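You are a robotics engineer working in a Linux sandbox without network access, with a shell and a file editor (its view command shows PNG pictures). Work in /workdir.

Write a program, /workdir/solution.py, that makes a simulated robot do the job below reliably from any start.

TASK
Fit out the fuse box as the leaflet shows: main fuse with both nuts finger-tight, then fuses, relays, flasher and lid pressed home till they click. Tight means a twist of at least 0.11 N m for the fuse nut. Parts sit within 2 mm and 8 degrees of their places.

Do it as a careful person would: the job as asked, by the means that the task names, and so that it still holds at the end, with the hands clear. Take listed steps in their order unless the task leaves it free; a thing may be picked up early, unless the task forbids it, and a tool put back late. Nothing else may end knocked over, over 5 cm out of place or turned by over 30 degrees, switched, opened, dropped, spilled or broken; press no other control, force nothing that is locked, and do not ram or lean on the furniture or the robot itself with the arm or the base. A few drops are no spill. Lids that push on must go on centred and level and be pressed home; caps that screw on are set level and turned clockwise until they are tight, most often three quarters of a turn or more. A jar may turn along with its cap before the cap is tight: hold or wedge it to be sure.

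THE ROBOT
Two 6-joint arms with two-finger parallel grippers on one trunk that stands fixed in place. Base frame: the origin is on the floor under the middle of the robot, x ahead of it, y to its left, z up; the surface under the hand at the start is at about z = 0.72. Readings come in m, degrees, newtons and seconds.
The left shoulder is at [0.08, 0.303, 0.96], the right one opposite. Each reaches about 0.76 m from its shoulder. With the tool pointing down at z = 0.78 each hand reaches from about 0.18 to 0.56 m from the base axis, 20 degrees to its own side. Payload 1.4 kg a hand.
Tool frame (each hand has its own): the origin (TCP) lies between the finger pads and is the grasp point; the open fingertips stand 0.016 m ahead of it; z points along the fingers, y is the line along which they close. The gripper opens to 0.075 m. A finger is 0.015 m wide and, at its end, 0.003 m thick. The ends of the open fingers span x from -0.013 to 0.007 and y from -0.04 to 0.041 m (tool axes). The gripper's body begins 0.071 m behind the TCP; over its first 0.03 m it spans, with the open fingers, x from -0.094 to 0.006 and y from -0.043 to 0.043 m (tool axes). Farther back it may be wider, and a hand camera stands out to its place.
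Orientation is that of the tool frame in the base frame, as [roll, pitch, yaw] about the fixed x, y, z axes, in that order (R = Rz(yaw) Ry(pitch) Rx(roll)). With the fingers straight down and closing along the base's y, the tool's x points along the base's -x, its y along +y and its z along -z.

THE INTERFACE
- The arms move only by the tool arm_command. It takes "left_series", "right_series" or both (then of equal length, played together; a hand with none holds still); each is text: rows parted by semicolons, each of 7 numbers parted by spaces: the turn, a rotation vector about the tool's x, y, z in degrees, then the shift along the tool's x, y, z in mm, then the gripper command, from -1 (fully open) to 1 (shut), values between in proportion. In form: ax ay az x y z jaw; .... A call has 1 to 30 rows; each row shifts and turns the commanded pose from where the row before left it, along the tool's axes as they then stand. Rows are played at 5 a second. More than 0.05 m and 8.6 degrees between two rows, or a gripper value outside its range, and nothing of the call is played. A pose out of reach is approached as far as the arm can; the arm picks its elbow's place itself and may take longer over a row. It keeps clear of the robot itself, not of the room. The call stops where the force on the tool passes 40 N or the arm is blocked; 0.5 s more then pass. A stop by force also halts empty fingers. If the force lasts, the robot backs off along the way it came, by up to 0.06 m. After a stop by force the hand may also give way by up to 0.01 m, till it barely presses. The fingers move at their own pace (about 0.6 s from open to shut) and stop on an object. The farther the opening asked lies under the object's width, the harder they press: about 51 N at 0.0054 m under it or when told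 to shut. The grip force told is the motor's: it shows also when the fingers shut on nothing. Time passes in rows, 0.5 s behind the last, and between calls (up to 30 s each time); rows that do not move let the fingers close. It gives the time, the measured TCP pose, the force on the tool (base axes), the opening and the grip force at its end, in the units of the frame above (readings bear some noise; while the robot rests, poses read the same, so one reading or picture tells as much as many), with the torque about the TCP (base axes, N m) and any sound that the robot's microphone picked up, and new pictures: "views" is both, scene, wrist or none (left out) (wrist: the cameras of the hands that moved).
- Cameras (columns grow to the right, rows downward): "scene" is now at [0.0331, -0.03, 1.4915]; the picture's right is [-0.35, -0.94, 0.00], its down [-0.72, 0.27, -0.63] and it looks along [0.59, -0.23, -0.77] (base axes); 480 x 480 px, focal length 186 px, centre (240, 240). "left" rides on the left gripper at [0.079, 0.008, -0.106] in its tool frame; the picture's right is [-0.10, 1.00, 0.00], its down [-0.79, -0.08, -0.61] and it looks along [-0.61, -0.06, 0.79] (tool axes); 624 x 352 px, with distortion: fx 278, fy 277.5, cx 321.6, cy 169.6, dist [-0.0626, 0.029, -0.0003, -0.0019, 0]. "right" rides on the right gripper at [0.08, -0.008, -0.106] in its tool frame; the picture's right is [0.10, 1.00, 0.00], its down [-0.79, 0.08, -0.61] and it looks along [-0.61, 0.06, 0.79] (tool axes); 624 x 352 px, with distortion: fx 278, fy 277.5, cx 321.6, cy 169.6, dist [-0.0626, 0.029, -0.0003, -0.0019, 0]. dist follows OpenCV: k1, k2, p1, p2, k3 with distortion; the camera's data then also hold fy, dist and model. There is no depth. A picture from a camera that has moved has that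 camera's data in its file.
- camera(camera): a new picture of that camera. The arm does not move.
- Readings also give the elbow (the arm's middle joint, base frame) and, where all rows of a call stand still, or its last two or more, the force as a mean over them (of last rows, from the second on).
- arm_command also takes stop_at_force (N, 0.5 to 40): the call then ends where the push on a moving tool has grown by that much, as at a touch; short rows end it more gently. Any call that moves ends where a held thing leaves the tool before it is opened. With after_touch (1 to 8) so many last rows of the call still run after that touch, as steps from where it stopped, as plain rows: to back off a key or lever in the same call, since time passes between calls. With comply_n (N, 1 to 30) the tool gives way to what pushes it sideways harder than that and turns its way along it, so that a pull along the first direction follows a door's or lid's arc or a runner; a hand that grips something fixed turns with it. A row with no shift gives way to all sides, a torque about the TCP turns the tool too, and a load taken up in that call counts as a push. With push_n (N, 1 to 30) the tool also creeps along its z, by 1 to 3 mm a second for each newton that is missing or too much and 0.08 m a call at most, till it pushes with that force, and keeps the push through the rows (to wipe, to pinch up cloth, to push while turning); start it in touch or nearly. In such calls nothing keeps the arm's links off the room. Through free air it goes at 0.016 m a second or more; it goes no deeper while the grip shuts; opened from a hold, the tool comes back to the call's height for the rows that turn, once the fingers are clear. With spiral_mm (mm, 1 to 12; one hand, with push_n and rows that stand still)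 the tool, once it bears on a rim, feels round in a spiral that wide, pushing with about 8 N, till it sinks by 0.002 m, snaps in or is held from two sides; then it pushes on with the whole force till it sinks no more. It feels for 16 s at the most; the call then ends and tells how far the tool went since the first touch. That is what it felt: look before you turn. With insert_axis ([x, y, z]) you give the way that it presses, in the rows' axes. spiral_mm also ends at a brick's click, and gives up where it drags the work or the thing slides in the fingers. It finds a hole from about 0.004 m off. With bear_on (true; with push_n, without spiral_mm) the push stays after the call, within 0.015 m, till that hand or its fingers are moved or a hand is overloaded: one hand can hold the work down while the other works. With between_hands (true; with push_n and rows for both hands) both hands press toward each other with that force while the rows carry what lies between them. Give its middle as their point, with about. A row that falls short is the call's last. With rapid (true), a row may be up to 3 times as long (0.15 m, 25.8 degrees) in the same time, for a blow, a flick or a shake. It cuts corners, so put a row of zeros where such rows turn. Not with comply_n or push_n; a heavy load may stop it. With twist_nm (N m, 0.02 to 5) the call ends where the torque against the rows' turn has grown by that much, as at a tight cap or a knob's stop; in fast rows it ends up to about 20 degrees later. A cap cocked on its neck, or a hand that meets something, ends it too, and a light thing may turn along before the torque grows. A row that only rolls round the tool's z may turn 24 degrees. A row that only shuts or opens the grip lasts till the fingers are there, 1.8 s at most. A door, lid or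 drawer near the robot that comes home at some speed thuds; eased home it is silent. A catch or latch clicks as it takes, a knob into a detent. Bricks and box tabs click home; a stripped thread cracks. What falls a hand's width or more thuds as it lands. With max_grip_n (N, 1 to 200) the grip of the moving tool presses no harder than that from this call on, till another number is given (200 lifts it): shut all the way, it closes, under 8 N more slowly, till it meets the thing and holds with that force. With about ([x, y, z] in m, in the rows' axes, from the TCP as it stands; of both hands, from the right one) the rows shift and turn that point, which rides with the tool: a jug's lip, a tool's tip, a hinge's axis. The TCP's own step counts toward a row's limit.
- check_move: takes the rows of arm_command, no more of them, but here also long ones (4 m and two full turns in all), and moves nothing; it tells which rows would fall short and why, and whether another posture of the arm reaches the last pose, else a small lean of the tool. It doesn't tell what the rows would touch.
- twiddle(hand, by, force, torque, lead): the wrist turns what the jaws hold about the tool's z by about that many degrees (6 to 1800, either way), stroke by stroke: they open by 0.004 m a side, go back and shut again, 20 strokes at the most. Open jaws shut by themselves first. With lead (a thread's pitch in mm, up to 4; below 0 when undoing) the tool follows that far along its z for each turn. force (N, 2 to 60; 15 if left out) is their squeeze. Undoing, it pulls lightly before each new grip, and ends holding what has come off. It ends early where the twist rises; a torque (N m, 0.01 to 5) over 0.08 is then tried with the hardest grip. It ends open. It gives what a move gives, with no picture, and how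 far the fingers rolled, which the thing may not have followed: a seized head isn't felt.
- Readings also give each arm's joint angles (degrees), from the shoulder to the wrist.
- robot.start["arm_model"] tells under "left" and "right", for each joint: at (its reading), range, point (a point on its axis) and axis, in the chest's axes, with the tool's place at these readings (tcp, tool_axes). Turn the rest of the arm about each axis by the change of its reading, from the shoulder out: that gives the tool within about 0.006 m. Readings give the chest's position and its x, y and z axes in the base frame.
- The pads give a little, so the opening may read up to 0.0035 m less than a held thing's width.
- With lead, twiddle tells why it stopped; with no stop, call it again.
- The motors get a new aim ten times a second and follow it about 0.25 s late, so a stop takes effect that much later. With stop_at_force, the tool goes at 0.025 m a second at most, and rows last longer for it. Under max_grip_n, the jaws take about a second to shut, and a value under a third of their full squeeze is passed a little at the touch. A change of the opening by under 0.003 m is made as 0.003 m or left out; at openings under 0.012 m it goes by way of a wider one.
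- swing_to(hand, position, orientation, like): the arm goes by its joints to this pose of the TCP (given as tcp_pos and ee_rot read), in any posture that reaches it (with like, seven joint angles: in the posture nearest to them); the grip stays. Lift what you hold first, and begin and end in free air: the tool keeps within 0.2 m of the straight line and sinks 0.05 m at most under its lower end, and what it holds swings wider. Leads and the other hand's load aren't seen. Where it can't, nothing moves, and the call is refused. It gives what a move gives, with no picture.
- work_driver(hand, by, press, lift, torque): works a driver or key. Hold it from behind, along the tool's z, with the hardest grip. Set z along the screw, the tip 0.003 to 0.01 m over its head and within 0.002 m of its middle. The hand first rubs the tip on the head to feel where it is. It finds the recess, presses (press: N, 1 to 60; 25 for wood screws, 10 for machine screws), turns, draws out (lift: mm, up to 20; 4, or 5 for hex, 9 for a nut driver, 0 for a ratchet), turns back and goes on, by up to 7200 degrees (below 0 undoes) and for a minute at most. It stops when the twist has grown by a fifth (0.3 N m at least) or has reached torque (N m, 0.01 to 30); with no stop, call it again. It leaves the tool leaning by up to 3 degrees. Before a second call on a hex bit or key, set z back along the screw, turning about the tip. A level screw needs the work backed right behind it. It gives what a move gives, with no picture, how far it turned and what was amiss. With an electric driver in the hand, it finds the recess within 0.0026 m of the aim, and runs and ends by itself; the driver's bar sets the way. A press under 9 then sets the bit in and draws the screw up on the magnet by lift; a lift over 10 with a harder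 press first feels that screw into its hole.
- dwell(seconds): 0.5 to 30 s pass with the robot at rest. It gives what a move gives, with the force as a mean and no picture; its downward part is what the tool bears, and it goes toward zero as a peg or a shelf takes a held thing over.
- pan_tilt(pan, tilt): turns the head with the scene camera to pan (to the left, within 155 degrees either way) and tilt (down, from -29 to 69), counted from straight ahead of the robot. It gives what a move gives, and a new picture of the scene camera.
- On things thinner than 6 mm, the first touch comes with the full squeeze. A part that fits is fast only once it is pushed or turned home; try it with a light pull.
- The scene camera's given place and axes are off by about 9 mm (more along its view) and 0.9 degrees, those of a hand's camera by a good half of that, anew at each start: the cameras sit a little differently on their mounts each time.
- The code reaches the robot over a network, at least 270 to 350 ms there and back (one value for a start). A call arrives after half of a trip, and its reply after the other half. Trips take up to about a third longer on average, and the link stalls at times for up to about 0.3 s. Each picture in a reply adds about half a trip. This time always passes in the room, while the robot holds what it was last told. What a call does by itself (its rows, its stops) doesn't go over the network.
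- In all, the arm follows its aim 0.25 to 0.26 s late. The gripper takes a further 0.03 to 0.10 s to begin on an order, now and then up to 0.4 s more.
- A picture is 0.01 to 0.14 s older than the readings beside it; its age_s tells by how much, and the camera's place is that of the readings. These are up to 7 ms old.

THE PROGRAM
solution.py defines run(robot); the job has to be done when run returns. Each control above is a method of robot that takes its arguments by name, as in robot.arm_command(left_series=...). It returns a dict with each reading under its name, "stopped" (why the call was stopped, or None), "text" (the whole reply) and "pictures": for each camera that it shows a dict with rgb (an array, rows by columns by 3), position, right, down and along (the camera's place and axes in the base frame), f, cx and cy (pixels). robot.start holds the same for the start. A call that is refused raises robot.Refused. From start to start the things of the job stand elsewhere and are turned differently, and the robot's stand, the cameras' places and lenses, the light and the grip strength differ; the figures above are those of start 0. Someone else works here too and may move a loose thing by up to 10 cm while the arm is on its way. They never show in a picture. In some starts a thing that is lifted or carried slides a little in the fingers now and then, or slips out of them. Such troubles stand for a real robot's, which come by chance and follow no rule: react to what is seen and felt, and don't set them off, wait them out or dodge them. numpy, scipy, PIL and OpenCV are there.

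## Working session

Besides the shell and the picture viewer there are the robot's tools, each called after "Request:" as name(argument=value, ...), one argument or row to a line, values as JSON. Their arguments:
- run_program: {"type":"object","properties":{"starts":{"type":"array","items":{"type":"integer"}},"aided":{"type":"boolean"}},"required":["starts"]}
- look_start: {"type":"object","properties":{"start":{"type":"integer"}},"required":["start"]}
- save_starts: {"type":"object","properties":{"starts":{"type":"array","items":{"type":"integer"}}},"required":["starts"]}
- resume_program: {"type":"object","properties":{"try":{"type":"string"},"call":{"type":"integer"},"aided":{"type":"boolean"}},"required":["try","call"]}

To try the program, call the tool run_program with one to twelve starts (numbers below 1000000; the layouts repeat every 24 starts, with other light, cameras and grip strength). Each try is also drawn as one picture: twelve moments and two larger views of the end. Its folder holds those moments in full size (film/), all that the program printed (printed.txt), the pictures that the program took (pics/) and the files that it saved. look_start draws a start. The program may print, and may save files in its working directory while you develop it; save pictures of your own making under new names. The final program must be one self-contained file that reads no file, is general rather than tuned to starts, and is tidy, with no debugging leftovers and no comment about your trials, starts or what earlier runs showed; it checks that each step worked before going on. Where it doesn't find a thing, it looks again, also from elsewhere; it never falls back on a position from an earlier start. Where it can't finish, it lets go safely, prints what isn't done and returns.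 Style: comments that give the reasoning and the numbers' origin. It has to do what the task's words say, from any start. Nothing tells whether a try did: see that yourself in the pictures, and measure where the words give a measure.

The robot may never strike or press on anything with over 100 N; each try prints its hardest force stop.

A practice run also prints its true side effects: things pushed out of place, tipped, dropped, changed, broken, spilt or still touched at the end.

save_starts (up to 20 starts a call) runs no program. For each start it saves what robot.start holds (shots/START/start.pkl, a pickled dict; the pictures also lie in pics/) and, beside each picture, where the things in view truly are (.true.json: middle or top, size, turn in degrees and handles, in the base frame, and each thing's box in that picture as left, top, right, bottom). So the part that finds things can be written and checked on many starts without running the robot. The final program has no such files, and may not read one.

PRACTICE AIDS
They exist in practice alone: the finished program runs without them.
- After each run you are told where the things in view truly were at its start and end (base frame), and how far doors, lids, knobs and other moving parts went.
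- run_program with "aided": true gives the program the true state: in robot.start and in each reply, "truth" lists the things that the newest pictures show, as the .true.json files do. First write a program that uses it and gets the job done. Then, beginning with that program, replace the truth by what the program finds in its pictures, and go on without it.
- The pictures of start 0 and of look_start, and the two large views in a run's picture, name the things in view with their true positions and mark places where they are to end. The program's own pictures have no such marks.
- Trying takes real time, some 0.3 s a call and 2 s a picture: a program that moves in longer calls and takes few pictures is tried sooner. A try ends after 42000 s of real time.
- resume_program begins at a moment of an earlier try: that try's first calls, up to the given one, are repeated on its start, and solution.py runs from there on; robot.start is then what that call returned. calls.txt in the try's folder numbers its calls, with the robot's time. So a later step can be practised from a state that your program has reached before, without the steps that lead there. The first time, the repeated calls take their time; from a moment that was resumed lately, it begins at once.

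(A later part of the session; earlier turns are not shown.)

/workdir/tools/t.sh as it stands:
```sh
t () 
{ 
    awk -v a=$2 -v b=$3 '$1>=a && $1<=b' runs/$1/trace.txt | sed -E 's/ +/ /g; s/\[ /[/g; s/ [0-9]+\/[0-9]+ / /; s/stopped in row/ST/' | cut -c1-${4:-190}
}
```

```bash
cd /workdir; ps aux | grep mc.py | head -3 | cut -c1-150; cat /tmp/mc1.txt | tail -3; source tools/t.sh; tools/l 050_start59 1428 1720 'box' 120; t 050_start59 1448 1475 125
```

```text
agent    30983  0.0  0.0   4320  2636 ?        S    11:53   0:00 grep mc.py
[1428 474 3167] stroke 2340 45 [24.76 51.4 84.76 4.97 69.41 -20.97] [20.5 70.71 43.05 53.31 47.8 -72.26]
[1433 474 3176] settled 3 [0.82 -0.36 1.02] elbow 84
[1445 486 3196] settled 11 [-0.26 1.43 0.16] elbow 84
[1447 486 3200] turn 5 0.0137 1.44 [0.8 0.4 2 ] 0.07 
[1448 486 3202] turn 15 0.0139 1.45 [0.9 0.6 2.8] 0.07 
[1449 486 3205] turn 25 0.0137 0.58 [1.9 0.7 0.7] 0.01 
[1450 486 3207] turn 35 0.0132 0.27 [3.2 -0.4 1.1] -0.06 
[1451 486 3208] turn 45 0.0125 -0.25 [-6 1.2 -0.3] -0.12 
[1453 486 3213] stroke 2400 45 [24.76 51.4 84.76 4.97 69.41 -20.97] [20.5 70.71 43.05 53.31 47.8 -72.26]
[1485 486 3268] settled 30 [12.97 2.18 -0.24] elbow 83
[1516 517 3324] settled 30 [13.52 0.86 -7.68] elbow 85
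[1517 517 3327] OFF the nut 5 0.0 None
[1519 517 3331] stroke 2400 45 [24.76 51.4 84.76 4.97 69.41 -20.97] [20.5 70.71 43.05 53.31 47.8 -72.26]
[1550 517 3385] settled 29 [12.61 3.37 -1.06] elbow 84
[1581 548 3442] settled 30 [12.86 2.92 -8.62] elbow 82
[1582 548 3445] OFF the nut 5 0.0 None
[1584 548 3448] stroke 2400 45 [24.76 51.4 84.76 4.97 69.41 -20.97] [20.5 70.71 43.05 53.31 47.8 -72.26]
[1616 548 3503] settled 30 [11.9 5.87 -3.57] elbow 83
[1647 579 3560] settled 30 [12.38 5.54 -10.97] elbow 83
[1648 579 3562] OFF the nut 5 0.0 None
[1650 579 3566] stroke 2400 45 [24.76 51.4 84.76 4.97 69.41 -20.97] [20.5 70.71 43.05 53.31 47.8 -72.26]
[1663 579 3590] settled 11 [-0.37 -0.34 1.87] elbow 84
[1674 590 3608] settled 10 [-1.62 0.34 -0.7 ] elbow 85
[1676 590 3612] turn 5 0.0134 0.91 [0.4 1.3 1.9] 0.09 
[1677 590 3615] turn 15 0.0139 0.38 [1.8 0.2 1.6] 0.05 
[1678 590 3617] turn 25 0.0139 0.19 [-0.9 0.3 2 ] -0.05 
[1679 590 3619] turn 35 0.0132 -0.32 [4 -1.2 2 ] -0.08 
[1680 590 3621] turn 45 0.0127 -0.54 [1.7 -0.5 1.6] -0.08 
[1682 590 3626] stroke 2460 45 [24.76 51.4 84.76 4.97 69.41 -20.97] [20.5 70.71 43.05 53.31 47.8 -72.26]
[1694 590 3645] settled 10 [0.75 2.03 0.39] elbow 84
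[1699 595 3653] settled 4 [-0.4 0.88 -0.37] elbow 84
[1701 595 3657] turn 5 0.0134 1.22 [-0.5 1.1 2.2] 0.11 
[1703 595 3661] stroke 2460 45 [24.76 51.4 84.76 4.97 69.41 -20.97] [20.5 70.71 43.05 53.31 47.8 -72.26]
[1708 595 3670] settled 3 [-0.41 -0.67 1.58] elbow 84
[1716 603 3682] settled 7 [-0.22 0.05 -1.34] elbow 85
[1718 603 3686] turn 5 0.0132 1.45 [-1.1 1.1 1.6] 0.11 
1448 3202.5 send l tip [550.71 20.48 759.74] q [22.29 56.09 74.4 18.42 57.02 -40.21] F [0.9 0.6 2.8] M [0. 0.12 0.07] op 0.01
1449 3204.6 send l tip [550.58 20.79 759.74] q [21.19 60.44 64.99 29.99 51.68 -52.71] F [1.9 0.7 0.7] M [-0.04 0.11 0.01] op 
1450 3206.6 send l tip [550.2 20.73 759.67] q [20.62 66.14 52.92 43.5 48.39 -65.49] F [3.2 -0.4 1.1] M [-0.03 0.15 -0.06] op 
1451 3208.4 send l tip [548.5 19.93 759.16] q [20.53 70.6 43.78 52.58 47.12 -72.51] F [-6. 1.2 -0.3] M [-0.05 0.04 -0.12] op 
1452 3209.9 send l tip [549.39 20.34 759.6 ] q [20.48 70.88 43.06 53.05 47.23 -72.5 ] F [-0.45 -0.12 -0.47] M [-0.03 0. -0.05
1453 3213.2 send l tip [539.45 22.73 766.55] q [25.03 49.71 85.39 8.2 68.5 -20.8 ] F [-3.4 1.4 1.4] M [-0.02 -0.02 0. ] op 0.
1454 3216.7 send l tip [539.8 22.74 766.24] q [25.02 49.8 85.3 8.2 68.54 -20.79] F [-4.4 1.2 5.2] M [0.02 -0.08 0.03] op 0.01
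1455 3217.8 rebase l tip [538.8 21.82 766.54] q [25.11 49.74 85.32 8.31 68.4 -20.81] F [-3.2 2.3 5.8] M [0.08 -0.08 0.04] op 
1456 3219.4 send l tip [539.8 22.59 766.23] q [25.02 49.88 85.1 8.42 68.5 -20.72] F [-5.8 2.7 7.1] M [0.06 -0.11 0.05] op 0.0
1457 3221.1 send l tip [540.14 22.8 766.53] q [24.92 50.12 84.41 9.22 68.39 -20.31] F [-2.3 2.5 6.8] M [0.08 -0.01 0.04] op 0
1458 3222.8 send l tip [540.1 23.23 766.3 ] q [24.83 50.14 84.43 9.23 68.23 -20.37] F [-7. 3.5 6.7] M [0.04 -0.09 0.08] op 0.
1459 3224.5 send l tip [539.84 22.58 766.15] q [24.89 50.18 84.4 9.22 68.21 -20.29] F [-6.9 3.6 8.7] M [0.08 -0.11 0.06] op 0
1460 3226.1 send l tip [540.03 22.82 766.29] q [24.84 50.17 84.39 9.21 68.21 -20.01] F [-6.1 3.2 6.5] M [0.03 -0.02 0.05] op 
1461 3227.8 send l tip [540.15 22.83 766.65] q [24.84 50.12 84.41 9.2 68.18 -20.18] F [-5.4 3.1 7.5] M [0.05 -0.08 0.08] op 0
1462 3229.4 send l tip [540.08 22.58 766.75] q [24.87 50.11 84.41 9.19 68.23 -20.08] F [-3.7 2.6 5.8] M [0.05 -0.09 0.04] op 
1463 3231.2 send l tip [539.84 22.22 766.69] q [24.9 50.12 84.4 9.19 68.2 -20.02] F [-4.5 2.7 7.5] M [0.06 -0.1 0.08] op 0.01
1464 3232.8 send l tip [540.22 22.82 766.33] q [24.8 50.18 84.4 9.11 68.17 -19.77] F [-6.1 3.5 6.4] M [0.04 -0.06 0.08] op 0.
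1465 3234.5 send l tip [539.61 21.69 766.28] q [24.98 50.18 84.38 9.18 68.22 -20.2 ] F [-5.7 3.4 8.1] M [0.07 -0.12 0.07] op 
1466 3236.1 send l tip [539.03 21.08 766.8 ] q [24.29 50.33 84.42 8.91 65.91 -19.9 ] F [-4.2 2.2 6.2] M [0.03 -0.06 0. ] op 0
1467 3237.8 send l tip [539.15 21.02 766.42] q [24.63 50.29 84.39 8.99 67. -19.6 ] F [-5.9 2.2 7.8] M [0.04 -0.08 0.07] op 0.
1468 3239.4 send l tip [539.3 21.52 766.63] q [24.64 50.23 84.4 9.08 67.08 -20.12] F [-5.8 2.4 7.2] M [0.02 -0.1 0.04] op 0.0
1469 3241.1 send l tip [539.91 22.41 766.63] q [24.56 50.23 84.39 9.08 67.25 -19.89] F [-5. 2. 7.4] M [0.03 -0.09 0.04] op 0.
1470 3242.8 send l tip [540.35 22.77 766.59] q [24.54 50.23 84.41 9. 67.4 -19.7 ] F [-4.8 2. 7.4] M [0.07 -0.14 0.02] op 0.01
1471 3244.4 send l tip [539.41 21.61 766.68] q [24.71 50.2 84.39 9.09 67.5 -19.51] F [-6.2 2.5 8.6] M [0.06 -0.11 0.04] op 0.
1472 3246.1 send l tip [539.04 20.65 766.41] q [24.88 50.23 84.4 9. 67.73 -19.21] F [-5.3 3.1 8.6] M [0.08 -0.09 0.08] op 0.0
1473 3247.7 send l tip [538.58 20.55 766.86] q [24.31 50.34 84.39 9. 65.61 -20.51] F [-4.8 3.6 5.8] M [0.01 -0.05 0.04] op 0.
1474 3249.4 send l tip [539.9 21.86 766.55] q [25.14 50.1 84.39 9.18 68.88 -19.81] F [-5. 2.7 6.9] M [0.04 -0.07 0.07] op 0.0
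1475 3251.2 send l tip [539.58 22.02 766.7 ] q [24.23 50.33 84.41 8.91 66.1 -19.7 ] F [-5.6 2.7 7.7] M [0. -0.08 0.03] op 0.0
```

```bash
cd /workdir; ls; wc -l src/*; cat /tmp/mc0.txt | tail -20; echo; cat /tmp/mc1.txt | tail -20; ps aux | grep mc.py | head
```

```text
dev
pics
runs
shots
solution.py
src
start0
tools
    63 src/dbg.py
   194 src/s1_geom.py
    74 src/s1h_shape.py
   371 src/s2_arm.py
   149 src/s3_box.py
   164 src/s3k_kinds.py
    55 src/s4_cal.py
   245 src/s4v_vision.py
   221 src/s5_room.py
   308 src/s6_find.py
   269 src/s7_plan.py
   223 src/s8_work.py
   304 src/s9_fit.py
  2640 total
0 OK   L9 k8 late [ 746 -299] r687 6s drag80 !!no clear way for the right arm drag80 r40 lay0 r0
2 OK   L7 k14 early [684 -75] r663 8s drag90 | r40t25 lay0 l0
4 OK   L0 k16 late [ 707 -508] r681 4s drag75 r40 lay0 l0
6 OK   L5 k1 late [660 106] r631 10s drag30 l30t-12 lay1 r20
8 OK   L16 k14 late [ 733 -558] r722 3s drag100 r40 lay0 l0
10 OK   L7 k14 late [ 683 -106] r653 8s drag80 r30 lay0 l0
12 OK   L2 k16 early [655 -11] r662 8s drag95 | r40 lay0 l0
14 OK   L1 k13 early [ 771 -188] r721 10s drag85 drag50 | r40 lay0 r0
16 OK   L0 k12 late [ 717 -407] r666 5s drag60 r40 lay0 l0
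18 OK   L6 k14 early [700 -95] r672 5s drag85 | r50 lay0 r0
20 OK   L10 k12 late [ 702 -162] r657 6s drag50 r40 lay0 r0
22 OK   L12 k6 late [ 797 -377] r741 5s drag85 drag100 r40 lay0 r0
24 OK   L2 k4 late [670  -1] r680 7s drag75 r30 lay0 r0
26 OK   L12 k14 early [ 716 -299] r657 4s drag55 | r40 lay0 l0
28 OK   L17 k6 late [640   7] r650 6s drag50 l50 lay0 r0

agent    31019  0.0  0.0   4320  2640 ?        S    11:53   0:00 grep mc.py
```

```bash
cd /workdir; cat src/s7_plan.py
```

```text
# ---------------------------------------------------------------- planning
# Most parts lie on their side, and no one grip both lifts them and fits them.  So one hand picks the
# part with its head sticking out, and the other takes it by the head.  A part that lies badly for
# this is first moved to a better place.

RELEASE = 5 * MM        # the fingers open by this much to let go of a fitted part
THREAD = 7.5 * MM       # a nut that rests on its stud is this far above its seat: six turns of an M8 thread
PITCH = 1.25 * MM
NUT_OPENING = 19 * MM   # 2 mm a side beyond its corners
NUT_LIFT = 10 * MM      # the fingers turn back this much higher


def backed(T, distance):
    """Tool poses drawn back, half upward and half along the fingers."""
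    way = UP - T[..., :3, 2]
    return poses(T[..., :3, 3] + distance * way / np.linalg.norm(way, axis=-1, keepdims=True), T[..., :3, :3])


def strain(hand, q):
    """A cost for postures near the joints' limits or with a straight elbow; NaN when out of reach.
    The elbow's steps scatter by 0.25 degrees at a bend of 60, by 0.7 at 35 and by 1.5 at 25."""
    margin = np.minimum(q - hand.limits[:, 0], hand.limits[:, 1] - q).min(-1)
    return np.clip(1 - margin / (20 * DEG), 0, None) + np.clip((44 * DEG / q[..., 2]) ** 3 - 0.4, 0, None)


def gripper_gap(A, a, B, b):
    """The room between two grippers at the poses A and B with the openings a and b, fingertips aside."""
    (ours, our_radii), (theirs, their_radii) = gripper_points(round(a, 3)), gripper_points(round(b, 3))
    ours, our_radii = apply(inv(B) @ A, ours[our_radii > 0]), our_radii[our_radii > 0]
    return min((cKDTree(theirs[their_radii == r]).query(ours, distance_upper_bound=0.15)[0] - our_radii).min() - r
               for r in np.unique(their_radii)[1:])


@functools.lru_cache(maxsize=1)
def meeting_places():
    """Random poses low over the bench between the arms, among which a handover is sought."""
    places = np.random.default_rng(0).uniform([0.26, -0.12, 0.79], [0.40, 0.12, 0.89], (20000, 3))
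    return poses(places, Rotation.random(len(places), random_state=0).as_matrix())


class Planner(Finder):
    def seating(self, hand, part, G, width):
        """The best of the part's equal seats for a hand that holds it by G: cost, pose in the box frame."""
        seats = part.seat @ part.kind.turns
        lift = shift(z=THREAD * (part.kind.name == "nut"))      # a nut is gripped anew as it goes down
        T = self.box @ seats @ G
        cost = strain(hand, hand.postures(T, STRETCHED + 6 * DEG)) + strain(hand, hand.postures(shift(z=part.kind.hover) @ T, STRETCHED))
        cost += 0.3 * (1 + T[:, :3, 0] @ self.box[:3, 0])        # from the front the camera sees most marks
        for k in np.argsort(cost)[:(cost < 9).sum()]:
            if self.room(hand, lift @ T[k], width + RELEASE, [part])[0] > 0.5 * MM:
                return cost[k], seats[k]
        return np.inf, None

    def fitting_grips(self, part, slack=0.7):
        """The hands and grips that can fit the part, from the best to those that cost `slack` more."""
        options = [(self.seating(hand, part, grip.G, grip.width)[0] + abs(grip.lean) / (25 * DEG) + (grip.width > 20 * MM) * 0.5, hand, grip)
                   for hand in self.hands for grip in part.kind.top_grips]
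        options.sort(key=lambda option: option[0])
        return [option for option in options if option[0] < min(options[0][0] + slack, np.inf)]

    def ways(self, part, up, fitting):
        """The hands and grips that can start the part to its seat when it lies with `up` upward."""
        if up[2] > 0.5:
            return fitting
        ways = []
        for grip in () if part.kind.flat else part.kind.offering_grips(up):
            for hand in self.hands:
                costs = (cost for cost, taker, top in fitting
                         if taker is not hand and gripper_gap(grip.G, grip.width + 0.012, top.G, top.width + 0.01) > 8 * MM)
                ways += [(cost + abs(grip.lean) / (40 * DEG), hand, grip) for cost in itertools.islice(costs, 1)]
        return ways

    def grasp_cost(self, hand, part, T, grip, elbow=BENT):
        """Cost of closing the fingers at the pose T, and the opening to come with."""
        cost = strain(hand, hand.postures(T, elbow)) + 0 * strain(hand, hand.postures(backed(T, 0.035), STRETCHED))
        way, best = np.array([backed(T, d) for d in (1.5 * MM, 8 * MM, 20 * MM, 35 * MM)]), (np.inf, None)
        for extra, spare in (0.0, 16 * MM), (0.4, 10 * MM), (1.0, 6 * MM):
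            if cost + extra < min(best[0], 9):
                opening = min(grip.width + spare, FULL_OPENING)
                room = self.room(hand, way, opening, [part] if part.kind.name != "lid" else [], floor=False).min()
                if room > 0.5 * MM and self.room(hand, way[0], opening, [part])[0] > 0:
                    best = min(best, (cost + extra + max(0, 1.5 - room / (2.5 * MM)), opening))
        return best

    def plugged(self, part):
        """Whether the part stands in one of the block's slots."""
        over = np.abs(apply(inv(self.block), part.T[:3, 3])) < BLOCK.corners.max(0)
        return part.kind.name == "blade" and part.T[2, 2] > 0.9 and over[:2].all()

    def direct(self, part, fitting):
        """A hand, grip and opening with which the part can go from where it lies to its seat."""
        options = [(cost + extra, hand, grip, opening) for cost, hand, grip in self.ways(part, part.kind.up(part.T), fitting)
                   for extra, opening in [self.grasp_cost(hand, part, part.T @ grip.G, grip)] if extra < 2.5]
        return min(options, key=lambda option: option[0])[1:] if options and not self.plugged(part) else None

    def fetches(self, part):
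        """Hands, grips, twists and openings that can lift the part, best first.  Where no grip is in
        reach, the fingers come twisted against the part and turn it as they close."""
        up, options = part.kind.up(part.T), []
        grips = part.kind.prying_grips() if self.plugged(part) else part.kind.any_grips(up)
        for twists in ([0], [-12, 12], [-25, 25], [-38, 38]):
            for hand, grip, twist in itertools.product(self.hands, grips, np.array(twists) * DEG):
                T = part.T @ pose(R=rot(up * twist)) @ grip.G
                extra, opening = self.grasp_cost(hand, part, T, grip, STRETCHED)
                if extra < 9:
                    options.append((extra + grip.cost + abs(twist) / (15 * DEG), hand, grip, twist, opening))
            if options:
                return sorted(options, key=lambda option: option[0])
        return []

    def prospects(self, part, T):
        """About how hard the part would be to lift at each of the poses T.  Where no grip will do, it is
        still better off nearer to an arm."""
        best = np.full(len(T), 8.0)
        for hand, grip in itertools.product(self.hands, part.kind.any_grips(part.kind.up(part.T))):
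            cost = strain(hand, hand.postures(T @ grip.G, STRETCHED)) + grip.cost
            some = np.flatnonzero(cost < best)
            some = some[self.room(hand, backed(T[some] @ grip.G, 1.5 * MM), min(grip.width + 16 * MM, FULL_OPENING), [part]) > 0]
            best[some] = cost[some]
        reach = np.min([np.linalg.norm((T[:, :3, 3] - hand.shoulder)[:, :2], axis=1) for hand in self.hands], 0)
        return best + np.clip([reach - 0.61, 0.28 - T[:, 0, 3]], 0, None).sum(0) / 0.015

    def dragging(self, part):
        """How the fingertips can drag a part to where it is easier to lift: the hand, the tool's first and
        last pose, and the part's shift.  None if they cannot."""
        angle, length = np.meshgrid(np.arange(0, 360, 15) * DEG, np.arange(0, 0.101, 0.005), indexing="ij")
        moves = np.stack([np.cos(angle), np.sin(angle), 0 * angle], -1) * length[..., None]
        T, skin = poses(part.T[:3, 3] + moves, part.T[:3, :3]), part.kind.shape.edges[0, ::2].astype(np.float32)
        room = np.array([clearances(line, skin, 0 * skin[:, 0], self.solids([part])) for line in T])
        cost = np.clip(0.02 - room, 0, None) / 0.008 + length / 0.06
        cost[np.cumsum(room < min(room[0, 0], 3 * MM) - 1 * MM, 1) > 0] = np.inf
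        cost[cost < np.inf] += self.prospects(part, T[cost < np.inf])
        drags = sorted(((line[k], shifts[k]) for line, shifts in zip(cost, moves) for k in [2 + line[2:].argmin()]), key=lambda drag: drag[0])
        best = np.inf, None
        for (after, move), hand in itertools.product(drags[:14], self.hands):
            for depth, gap, risk in (5.5 * MM, 2.5 * MM, 0), (3 * MM, 0, 3):        # the second way needs less reach
                if after < cost[0, 0] - 0.3 and after + risk < best[0]:
                    extra, path = self.raking(hand, part, move, depth, gap)
                    if after + risk + extra < best[0]:
                        best = after + risk + extra, (hand, path, move)
        return best[1]

    def raking(self, hand, part, move, depth, gap):
        """Cost, and first and last pose, of the shut fingers as they drag a part by `move`.  They come
        down `gap` behind it and `depth` below its top; the part trails them by some 5 mm."""
        way, across, skin = unit(move), np.cross(UP, unit(move)), apply(part.T, part.kind.opaque.edges[0])
        depth = min(np.ptp(skin[:, 2]) - 1 * MM, depth)
        height = skin[:, 2].max() - depth
        lean, roll, side = combinations(np.arange(-40, 79, 2) * DEG, np.arange(-90, 91, 15) * DEG, np.array([-30, -15, 0, 15, 30]) * DEG)
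        R = attitudes(heading(part.T[:3, 3] - hand.shoulder), lean, roll, side)
        points, radii = gripper_points(0.0)
        tips = points[(radii == 0) & (points[:, 2] > 0)] @ R.transpose(0, 2, 1).astype(np.float32)
        bottom = tips[..., 2].min(1)
        ahead = np.where(tips[..., 2] < bottom[:, None] + depth, tips @ way, -1)
        bearing = np.where(ahead > ahead.max(1, keepdims=True) - 3 * MM, tips @ across, np.nan)
        left, right = np.nanmax(bearing, 1), np.nanmin(bearing, 1)
        behind = (skin[skin[:, 2] > height] @ way).min() - gap - ahead.max(1)
        T = poses(np.c_[behind, part.T[:3, 3] @ across - (left + right) / 2, height - bottom] @ [way, across, UP], R)
        cost = 0.5 * strain(hand, hand.postures(T, STRETCHED)) + 0 * strain(hand, hand.postures(backed(T, 0.035), STRETCHED))
        cost += np.clip(2 - (left - right) / (6 * MM), 0, None) + 1 + R[:, 2, 2]        # from a narrow edge it slips aside
        fine = np.argsort(cost)[:min(600, (cost < 99).sum())]
        for first in range(0, len(fine), 16):
            some = fine[first:first + 16]
            for i, radius in itertools.product(some[self.room(hand, T[some], 0.0, [part]) > 0][:6], (np.inf, 0.15)):
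                tip, shifts = apply(T[i], (0, 0, TIP)), np.outer((0.25, 0.5, 0.75, 1.0), move + 5 * MM * way)
                path = np.array([pose(tip + d, rot(np.cross(d, UP) / radius)) @ pose(-tip) @ T[i] for d in shifts])        # or it swings from the wrist
                passed = np.array([*path, backed(T[i], 0.035)])
                if not np.isnan(hand.postures(passed, STRETCHED - 2 * DEG)).any() and self.room(hand, passed, 0.0, [part]).min() > -0.5 * MM:
                    return cost[i], np.array([T[i], path[-1]])
        return np.inf, None

    def from_edge(self, points):
        """How far the points are behind the bench's front edge."""
        return apply(inv(self.box), points)[..., 0] - BENCH.corners[:, 0].min()

    def bare(self, points, without=()):
        """How far around each point the bench is free of things."""
        points = points * (1, 1, 0) + (self.bench + 4 * MM) * UP
        return np.min([np.linalg.norm((np.abs(apply(inv(S), points)) - half).clip(0), axis=1) for S, half in self.solids(without)], 0)

    def free_places(self, part):
        """Places on the bench with room for the part and the fingers, and a cost for each."""
        places = grid(np.arange(0.26, 0.56, 0.02), np.arange(-0.34, 0.35, 0.02), self.bench).reshape(-1, 3)
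        radius = np.linalg.norm(part.kind.shape.corners[:, :2], axis=1).max() if part.kind.flat else part.kind.shape.high[2] * 2
        room = self.bare(places, [part]) - radius
        cost = np.clip(1 - room / 0.04, 0, None) * 2 + np.linalg.norm(places[:, :2] - (0.32, 0), axis=1) * 3
        cost += sum(8.0 * (np.linalg.norm(places - place, axis=1) < 0.05) for place in part.shunned)
        keep = np.flatnonzero((room > (-0.03 if part.kind.name == "lid" else 0.008)) & (self.from_edge(places) > 0.6 * radius + 0.03))
        keep = keep[np.argsort(cost[keep])[:70]]
        return places[keep], cost[keep]

    def staging(self, part, hand, G, fitting):
        """Where a hand that holds the part by G best lays it down: cost and pose.

        Best is a pose from which it can go to its seat.  A part that lies on a wrong face is laid
        on a better one if the grip allows.
        """
        kind, (places, crowded) = part.kind, self.free_places(part)
        k, yaw = combinations(np.arange(len(places)), np.arange(0, 360, 15) * DEG)
        now, options, opening = kind.up(part.T), [], round(np.ptp(kind.body.corners @ G[:3, 1]) + 0.012, 3)
        turning = 6.0 if self.ways(part, now, fitting) else -6.0
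        for up in np.unique([kind.up(turn(y=(180 + lean) * DEG) @ inv(G)) for lean in (-8, 8)], axis=0):
            topples = abs(up @ {"blade": Z, "main": Y}.get(kind.name, 0 * Z)) > 0.5        # then it should fall the right way
            P = kind.resting(unit(up + 0.35 * topples * kind.ups[0]), places[k, 0], places[k, 1], yaw, self.bench)
            P[:, 2, 3] += self.bench - min(lowest(P[0] @ G, *gripper_points(opening)), apply(P[0], kind.shape.corners)[:, 2].min())
            cost = crowded[k] + strain(hand, hand.postures(P @ G, STRETCHED + 8 * DEG)) + turning * (up @ now < 0.9)
            P, cost = P[cost < 99], cost[cost < 99]
            stuck = 8.0 - 3 * up[2] * kind.flat + 8 * np.linalg.norm(P[:, :2, 3] - (0.32, 0), axis=1)
            options += [(c, T, None) for c, T in zip(cost + stuck, P)]
            for way in self.ways(part, up, fitting)[:12]:
                total = cost + way[0] - fitting[0][0] + 2 * strain(way[1], way[1].postures(P @ way[2].G))
                options += [(total[i], P[i], way) for i in np.argsort(total)[:40] if total[i] < 20]
        options.sort(key=lambda option: option[0])
        for cost, P, way in options[:150] + [option for option in options[150:] if option[2] is None]:
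            if self.can_lay(part, hand, P, G, opening) and (way is None or self.grasp_cost(way[1], part, P @ way[2].G, way[2])[0] < 1.5):
                return cost, P
        return np.inf, None

    def can_lay(self, part, hand, P, G, opening):
        skin, way = part.kind.shape.edges[0].astype(np.float32), poses(np.outer((0, 0.03, 0.06, 0.09), UP), np.eye(3)) @ P @ G
        return (clearances(P[None], skin, np.zeros(len(skin), np.float32), self.solids([part]))[0] > 8 * MM
                and not np.isnan(hand.postures(way[1], STRETCHED)[0])
                and self.room(hand, way, opening, [part], floor=False).min() > 5 * MM)

    def meeting(self, giver, taker, fitting):
        """A pose in the air for the part that `giver` holds, and the grip by which `taker` takes it."""
        A, best = inv(giver.grip), (np.inf, None, None)
        places = meeting_places()
        places = places[self.from_edge(places[:, :3, 3]) > 0.07]
        cost = strain(giver, giver.postures(places @ A)) + 3 * (places[:, 2, 3] - 0.79)
        cost += 0.5 * strain(giver, giver.postures(places @ A @ shift(z=-0.05), STRETCHED))
        places, cost = places[cost < 9], cost[cost < 9]
        cost += np.clip(1 - self.bare(places[:, :3, 3]) / 0.05, 0, None)        # where it can be picked up if it falls
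        for extra, hand, grip in fitting:
            if hand is taker and extra < best[0] and gripper_gap(A, giver.opening + 0.012, grip.G, grip.width + 0.01) > 6 * MM:
                away = grip.G @ shift(z=-0.05)
                total = extra + cost + strain(taker, taker.postures(places @ grip.G)) + 0.5 * strain(taker, taker.postures(places @ away, STRETCHED))
                for k in np.argsort(total)[:(total < best[0]).sum()]:
                    if (total[k] < best[0] and self.room(giver, places[k] @ np.array([A, A @ shift(z=-0.05)])).min() > 0.02
                            and self.room(taker, places[k] @ np.array([grip.G, away]), 0.04).min() > 0.02):
                        best = total[k], places[k], grip
        return best[1:]

    def stroke(self, hand, part, height):
        """The best clockwise stroke of a nut at `height` above its seat: tool poses 5 degrees apart.

        The main fuse's body stands 12 mm from the stud, so that a finger can pass it only above its top.
        The open fingers need room only where they come down and where they let go.  Each grip turns the
        nut to the nearest flat, so only whole sixths of a turn count.  In the end a deep grip counts most.
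        """
        turns = poses((0, 0, height), Rotation.from_rotvec(np.outer(np.arange(0, -600, -5) * DEG, Z)).as_matrix())
        first, last = np.triu_indices(len(turns), 9)
        sixths = np.minimum((last - first + 3) // 12, 4 if height > 0.3 * MM else 1)
        gain, best = sixths - 0.07 * np.abs(last - first - 12 * sixths), (0, None)
        for depth, lean in itertools.product((6.5, 5.3, 4.0), (0, 10, -10, 20, -20, 30, 40, 48)):
            T = self.box @ part.seat @ turns @ Grip(part.kind, Z, Y, lean * DEG, depth * MM).G
            cost = strain(hand, hand.postures(T, STRETCHED + 6 * DEG)) + 0 * strain(hand, hand.postures(shift(z=NUT_LIFT) @ T, STRETCHED))
            fine, ends, worth = cost < 9, cost < 9, gain * depth * (1 - abs(lean) / 150)
            if fine.any() and worth.max() > best[0]:
                ends[fine], fine[fine] = [self.room(hand, T[fine], opening, [part]) > 0.3 * MM for opening in (NUT_OPENING, 13 * MM)]
                blocked = np.cumsum(~fine)
                value = worth / (1 + 0.7 * cost[first] + 0.2 * cost[last])
                value[~(ends[first] & ends[last] & (blocked[first] == blocked[last]))] = 0
                k = value.argmax()
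                if value[k] > best[0]:
                    best = value[k], T[first[k]:last[k] + 1]
        return best[1]
```

```bash
cd /workdir; cat src/s8_work.py
```

```text
# ---------------------------------------------------------------- handling

DRAG_PUSH = 2.0         # N; keeps the fingers from riding over a part that they drag
PRY_PUSH = 10.0         # N; with the block's own 4 N, it outweighs the lever's 0.45 N m
AWKWARD = 5.0           # a grip that costs more than this is a last resort


class Handler(Planner):
    def shut(self, hand, width):
        """Closes the fingers; tells whether they hold something of this width.  The pads give by up to 3.5 mm."""
        hand.jaw = 1.0
        hand.play([hand.command] * 3)
        log('shut', hand.side, hand.opening, '%.4f' % width)  #DBG
        return width - 3.5 * MM < hand.opening < width + 2 * MM

    def lower(self, hand, T, within=0.5 * MM):
        """Brings the fingers down until they or their load touch, at about the pose T."""
        way = hand.lever((0, 0, TIP))[1]
        hand.dip(2 * MM + hand.settle(pose(way / way[2] * 2 * MM) @ T, within=within, weight=0.4), 1.2)

    def withdraw(self, hand, distance=0.04):
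        """Straight up at first, to get clear of the neighbours; a stretched arm has to draw in as well."""
        path = hand.arc(hand.q + np.array([0, -6, 6, 0, 0, 0]) * DEG)        # at worst: the shoulder up, the elbow in
        for rise in (0.0, 0.15 * distance, 0.4 * distance):
            corner = shift(z=rise) @ hand.tool()
            with contextlib.suppress(Trouble):
                path = hand.line(corner) + hand.line(backed(corner, distance - rise), start=hand.solve(corner, STRETCHED - 3 * DEG, DEG))
        hand.follow(path)

    def back_away(self, hand):
        """Draws the fingers out from between those of the other hand: 50 mm, or as far as the arm can."""
        q = hand.postures(hand.tool() @ poses(np.outer([1, 2, 3, 4], -12.5 * MM * Z), np.eye(3)), STRETCHED - 4 * DEG, DEG)
        hand.follow(q[~np.isnan(q[:, 0])])

    def check_place(self, hand, part, read):
        view = self.look(hand)
        if (not self.locate(part, view, read) or self.block_astray(view)) and not part.doubted:
            part.doubted = True        # if it is found here again, it was only glare
            raise Trouble("the %s or the block is not where it was" % part.name)

    def approach(self, hand, part, G):
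        """Brings the hand to 35 mm from the pose G in the part's frame, and makes sure that the part is there."""
        self.travel(hand, hand.solve(backed(part.T @ G, 0.035)))
        self.check_place(hand, part, True)

    def close_in(self, hand, part, G):
        """A move ends some millimetres off, so the fingers are set right before they pass the part's top."""
        depth = apply(part.T, part.kind.body.corners)[:, 2].max() - apply(part.T @ G, PAD)[:, 2].min()
        above = backed(part.T @ G, np.clip(depth + 5 * MM, 8 * MM, 30 * MM))
        hand.go(above)
        hand.settle(above, within=1.5 * MM, tries=12)
        self.check_place(hand, part, False)
        if depth > 8 * MM:
            hand.go(backed(part.T @ G, 4 * MM), 5 * MM)

    def drag(self, part, hand, path, move):
        log('DRAG', part.name, hand.side, move / MM, hand.solve(path[0]) / DEG, np.arccos(-path[:, 2, 2]) / DEG, part.T[:3, 3] / MM)  #DBG
        hand.set_opening(0.0)
        start = part.T
        self.approach(hand, part, inv(start) @ path[0])
        T, end = pose((part.T - start)[:3, 3]) @ path        # how it is turned does not matter
        hand.go(backed(T, 12 * MM))
        hand.settle(backed(T, 10 * MM), within=1.5 * MM)
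        hand.settle(T, within=1.2 * MM)
        hand.follow(hand.line(end, 4 * MM), learn=False, push=DRAG_PUSH)
        log('dragged', hand.force); shot(hand.view(), [(part.kind.shape, pose(move) @ part.T)], 'dragged', size=150)  #DBG
        part.T = pose(move) @ part.T
        self.withdraw(hand)
        self.search_again(part)
        log('MOVED', None if part.T is None else (part.T - start)[:3, 3] / MM)  #DBG

    def pick(self, hand, part, grip, opening, twist=0.0, anyhow=False):
        """Lifts a part, unless it lies otherwise than it seemed.  Returns whether it is held as planned.
        If `anyhow`, another hold will do as well."""
        log('PICK', part.name, hand.side, grip.up, grip.G[:3, 1], '%.0f %.0f' % (grip.lean / DEG, twist / DEG), '%.4f %.4f' % (grip.depth, opening))  #DBG
        hand.set_opening(opening)
        G = pose(R=rot(grip.up * twist)) @ grip.G
        expected = part.T @ G
        self.approach(hand, part, G)
        if part.kind.name == "flasher" and abs(grip.up[2]) < 0.5:        # it may have rolled, which does not matter to the grip
            roll = turn(z=heading(part.kind.up(part.T)) - heading(grip.up))
            G, grip = roll @ G, Grip(part.kind, roll[:3, :3] @ grip.up, roll[:3, :3] @ grip.G[:3, 1], grip.lean, grip.depth, grip.out)
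        if (np.abs(between(expected, part.T @ G)) > np.array([15, 15, 15, 30, 30, 30]) * U6).any():
            log('OTHERWISE')  #DBG
            return False
        self.close_in(hand, part, G)
        if grip.touch:
            self.lower(hand, part.T @ G)
        else:
            hand.settle(part.T @ G, weight=0.7)
        planned = self.shut(hand, grip.width)
        if not (planned or anyhow and part.kind.thinnest < hand.opening < opening - 2 * MM):
            hand.set_opening(opening)
            raise Trouble("the fingers missed the " + part.name)
        grasp = inv(hand.tool()) @ part.T @ pose(R=rot(grip.up * twist))
        hand.load, hand.grip, part.source, part.doubted = part, inv(grip.G), part.T, False
        hand.grip[:3, :3] = rot(rotvec(grasp[:3, :3] @ hand.grip[:3, :3].T) * Y) @ hand.grip[:3, :3]        # the pads square the rest
        hand.grip[0, 3] = grasp[0, 3]
        if not grip.touch:
            hand.grip[2, 3] = grasp[2, 3]
        if self.plugged(part):
            self.pry(hand)
        self.withdraw(hand)
        hand.check_load()
        return planned

    def pry(self, hand):
        """The block would come up with a part that is plugged into it.  So the fingers rock on their tips,
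        which levers the part out and holds the block down."""
        T = hand.tool()
        side = np.sign(apply(inv(T), self.block[:3, 3])[1])
        pivot = np.array([0, side * (hand.opening / 2 + 3 * MM), TIP])
        for angle in range(0, 41, 8):        # its pins are 6.5 mm long and 12.5 mm from the pivot on average
            hand.press(T @ pose(pivot) @ turn(x=side * angle * DEG) @ pose(-pivot), pivot, -PRY_PUSH * UP, onward=angle > 0)
            log('pry', between(T, hand.tool()) / U6, hand.force, hand.moment, hand.opening); hand.view()  #DBG
        hand.ease()
        rocked = hand.tool()
        hand.go(shift(z=0.025) @ rocked)
        view = self.look(hand)
        self.paint(view)
        if self.block_astray(view):
            hand.go(rocked)
            hand.load = None
            raise Trouble("the block came up as well")

    def lay(self, hand, P):
        part, T = hand.load, P @ inv(hand.grip)
        log('LAY', part.name, P[:3, 3], part.kind.up(P))  #DBG
        part.shunned.append(P[:3, 3])        # unless it gets there
        self.travel(hand, hand.solve(shift(z=0.03) @ T))
        hand.go(shift(z=4 * MM) @ T)
        hand.check_load()
        self.lower(hand, T, 1.2 * MM)
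        part.shunned.pop()
        part.T = pose((hand.tool() @ hand.grip - P)[:3, 3] * (1, 1, 0)) @ P
        hand.set_opening(hand.opening + 0.012)
        hand.load = None
        self.withdraw(hand)

    def hand_over(self, giver, fitting):
        taker, part = self.other(giver), giver.load
        P, grip = self.meeting(giver, taker, fitting)
        if P is None:
            raise Trouble("no handover was found for the " + part.name)
        log('MEET', P[:3, 3], (P @ inv(giver.grip))[:3, 2], (P @ grip.G)[:3, 2], grip.G[:3, 1], '%.0f' % (grip.lean / DEG))  #DBG
        self.in_hand(giver, P @ inv(giver.grip))
        taker.set_opening(grip.width + 0.01)
        P = giver.tool() @ giver.grip
        self.travel(taker, taker.solve(P @ grip.G @ shift(z=-0.05)), alone=False)
        taker.go(P @ grip.G @ shift(z=-0.02))
        taker.settle(P @ grip.G @ shift(z=-0.02), within=1.5 * MM)
        view = self.look(taker)
        Q = read_print(part.kind, self.trace_held(part.kind, P, [view], 4, 1), [view])
        if np.linalg.norm(between(P, Q)[3:]) > 30 * DEG:
            giver.grip = inv(giver.tool()) @ Q
            raise Trouble("the %s is held the wrong way round" % part.name)
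        taker.go(Q @ grip.G @ shift(z=-3 * MM))
        taker.settle(Q @ grip.G)
        if not self.shut(taker, grip.width):
            taker.set_opening(grip.width + 0.01)
            raise Trouble("the %s hand missed the %s" % (taker.side, part.name))
        giver.set_opening(giver.opening + 0.012)
        taker.play([taker.command])
        taker.load, taker.grip, giver.load = part, inv(grip.G), None
        taker.grip[[0, 2], 3] = (inv(taker.tool()) @ Q)[[0, 2], 3]
        self.back_away(giver)
        taker.check_load()
        return taker

    def move(self, part, fetches, fitting):
        """Lifts a part to a better place.  A leaning grip can turn it from a face that is of no use."""
        options, useless = [], not self.ways(part, part.kind.up(part.T), fitting)
        for hand in self.hands:
            own = [option for option in fetches if option[1] is hand]
            for cost, _, grip, twist, opening in own[:4] + [option for option in own[4:] if useless and abs(option[2].lean) > 35 * DEG][:4]:
                options.append((cost + self.staging(part, hand, grip.G, fitting)[0], hand, grip, opening, twist))
        cost, hand, grip, opening, twist = min(options, key=lambda option: option[0])
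        if cost == np.inf:
            raise Trouble("there is no place for the " + part.name)
        planned = self.pick(hand, part, grip, opening, twist, anyhow=True)
        if hand.load is not None:
            self.put_down(hand, fitting)
            if not planned or twist or part.T[2, :3] @ grip.up < 0.97:        # it may have turned or toppled
                self.search_again(part)

    def improve(self, part, fitting, limit):
        """Makes a part easier to take.  It is dragged if the best grip costs more than `limit`; if it
        cannot be got at, its neighbour has to make way."""
        fetches = self.fetches(part)
        dragging = None if fetches and fetches[0][0] < limit else self.dragging(part)
        if dragging is not None:
            return self.drag(part, *dragging)
        if fetches:
            return self.move(part, fetches, fitting)
        gaps = {other: np.linalg.norm(apply(other.T, other.kind.shape.edges[0]) - part.T[:3, 3], axis=1).min()
                for other in self.parts if other is not part and other.T is not None and not other.fitted}
        for other in sorted(gaps, key=gaps.get):
            if gaps[other] < 0.1 and self.fetches(other):
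                return self.move(other, self.fetches(other), self.fitting_grips(other))
        raise Trouble("no grip can lift the " + part.name)

    def bring(self, part):
        """Gets the part into a hand that can fit it."""
        for slack, limit in [(0.7, AWKWARD)] * 3 + [(2.0, np.inf)] * 3:
            fitting = self.fitting_grips(part, slack)
            if not fitting:
                raise Trouble("no grip can fit the " + part.name)
            way = self.direct(part, fitting)
            if way is None:
                self.improve(part, fitting, limit)
                continue
            hand, grip, opening = way
            if self.pick(hand, part, grip, opening):
                return hand if grip.up[2] > 0.5 else self.hand_over(hand, self.fitting_grips(part, slack + 0.5))
        raise Trouble("the %s could not be brought to its seat" % part.name)

    def put_down(self, hand, fitting):
        P = self.staging(hand.load, hand, inv(hand.grip), fitting)[1]
        if P is None and not hand.load.kind.flat:
            raise Trouble("there is no place for the " + hand.load.name)
        self.lay(hand, hand.load.source if P is None else P)
```

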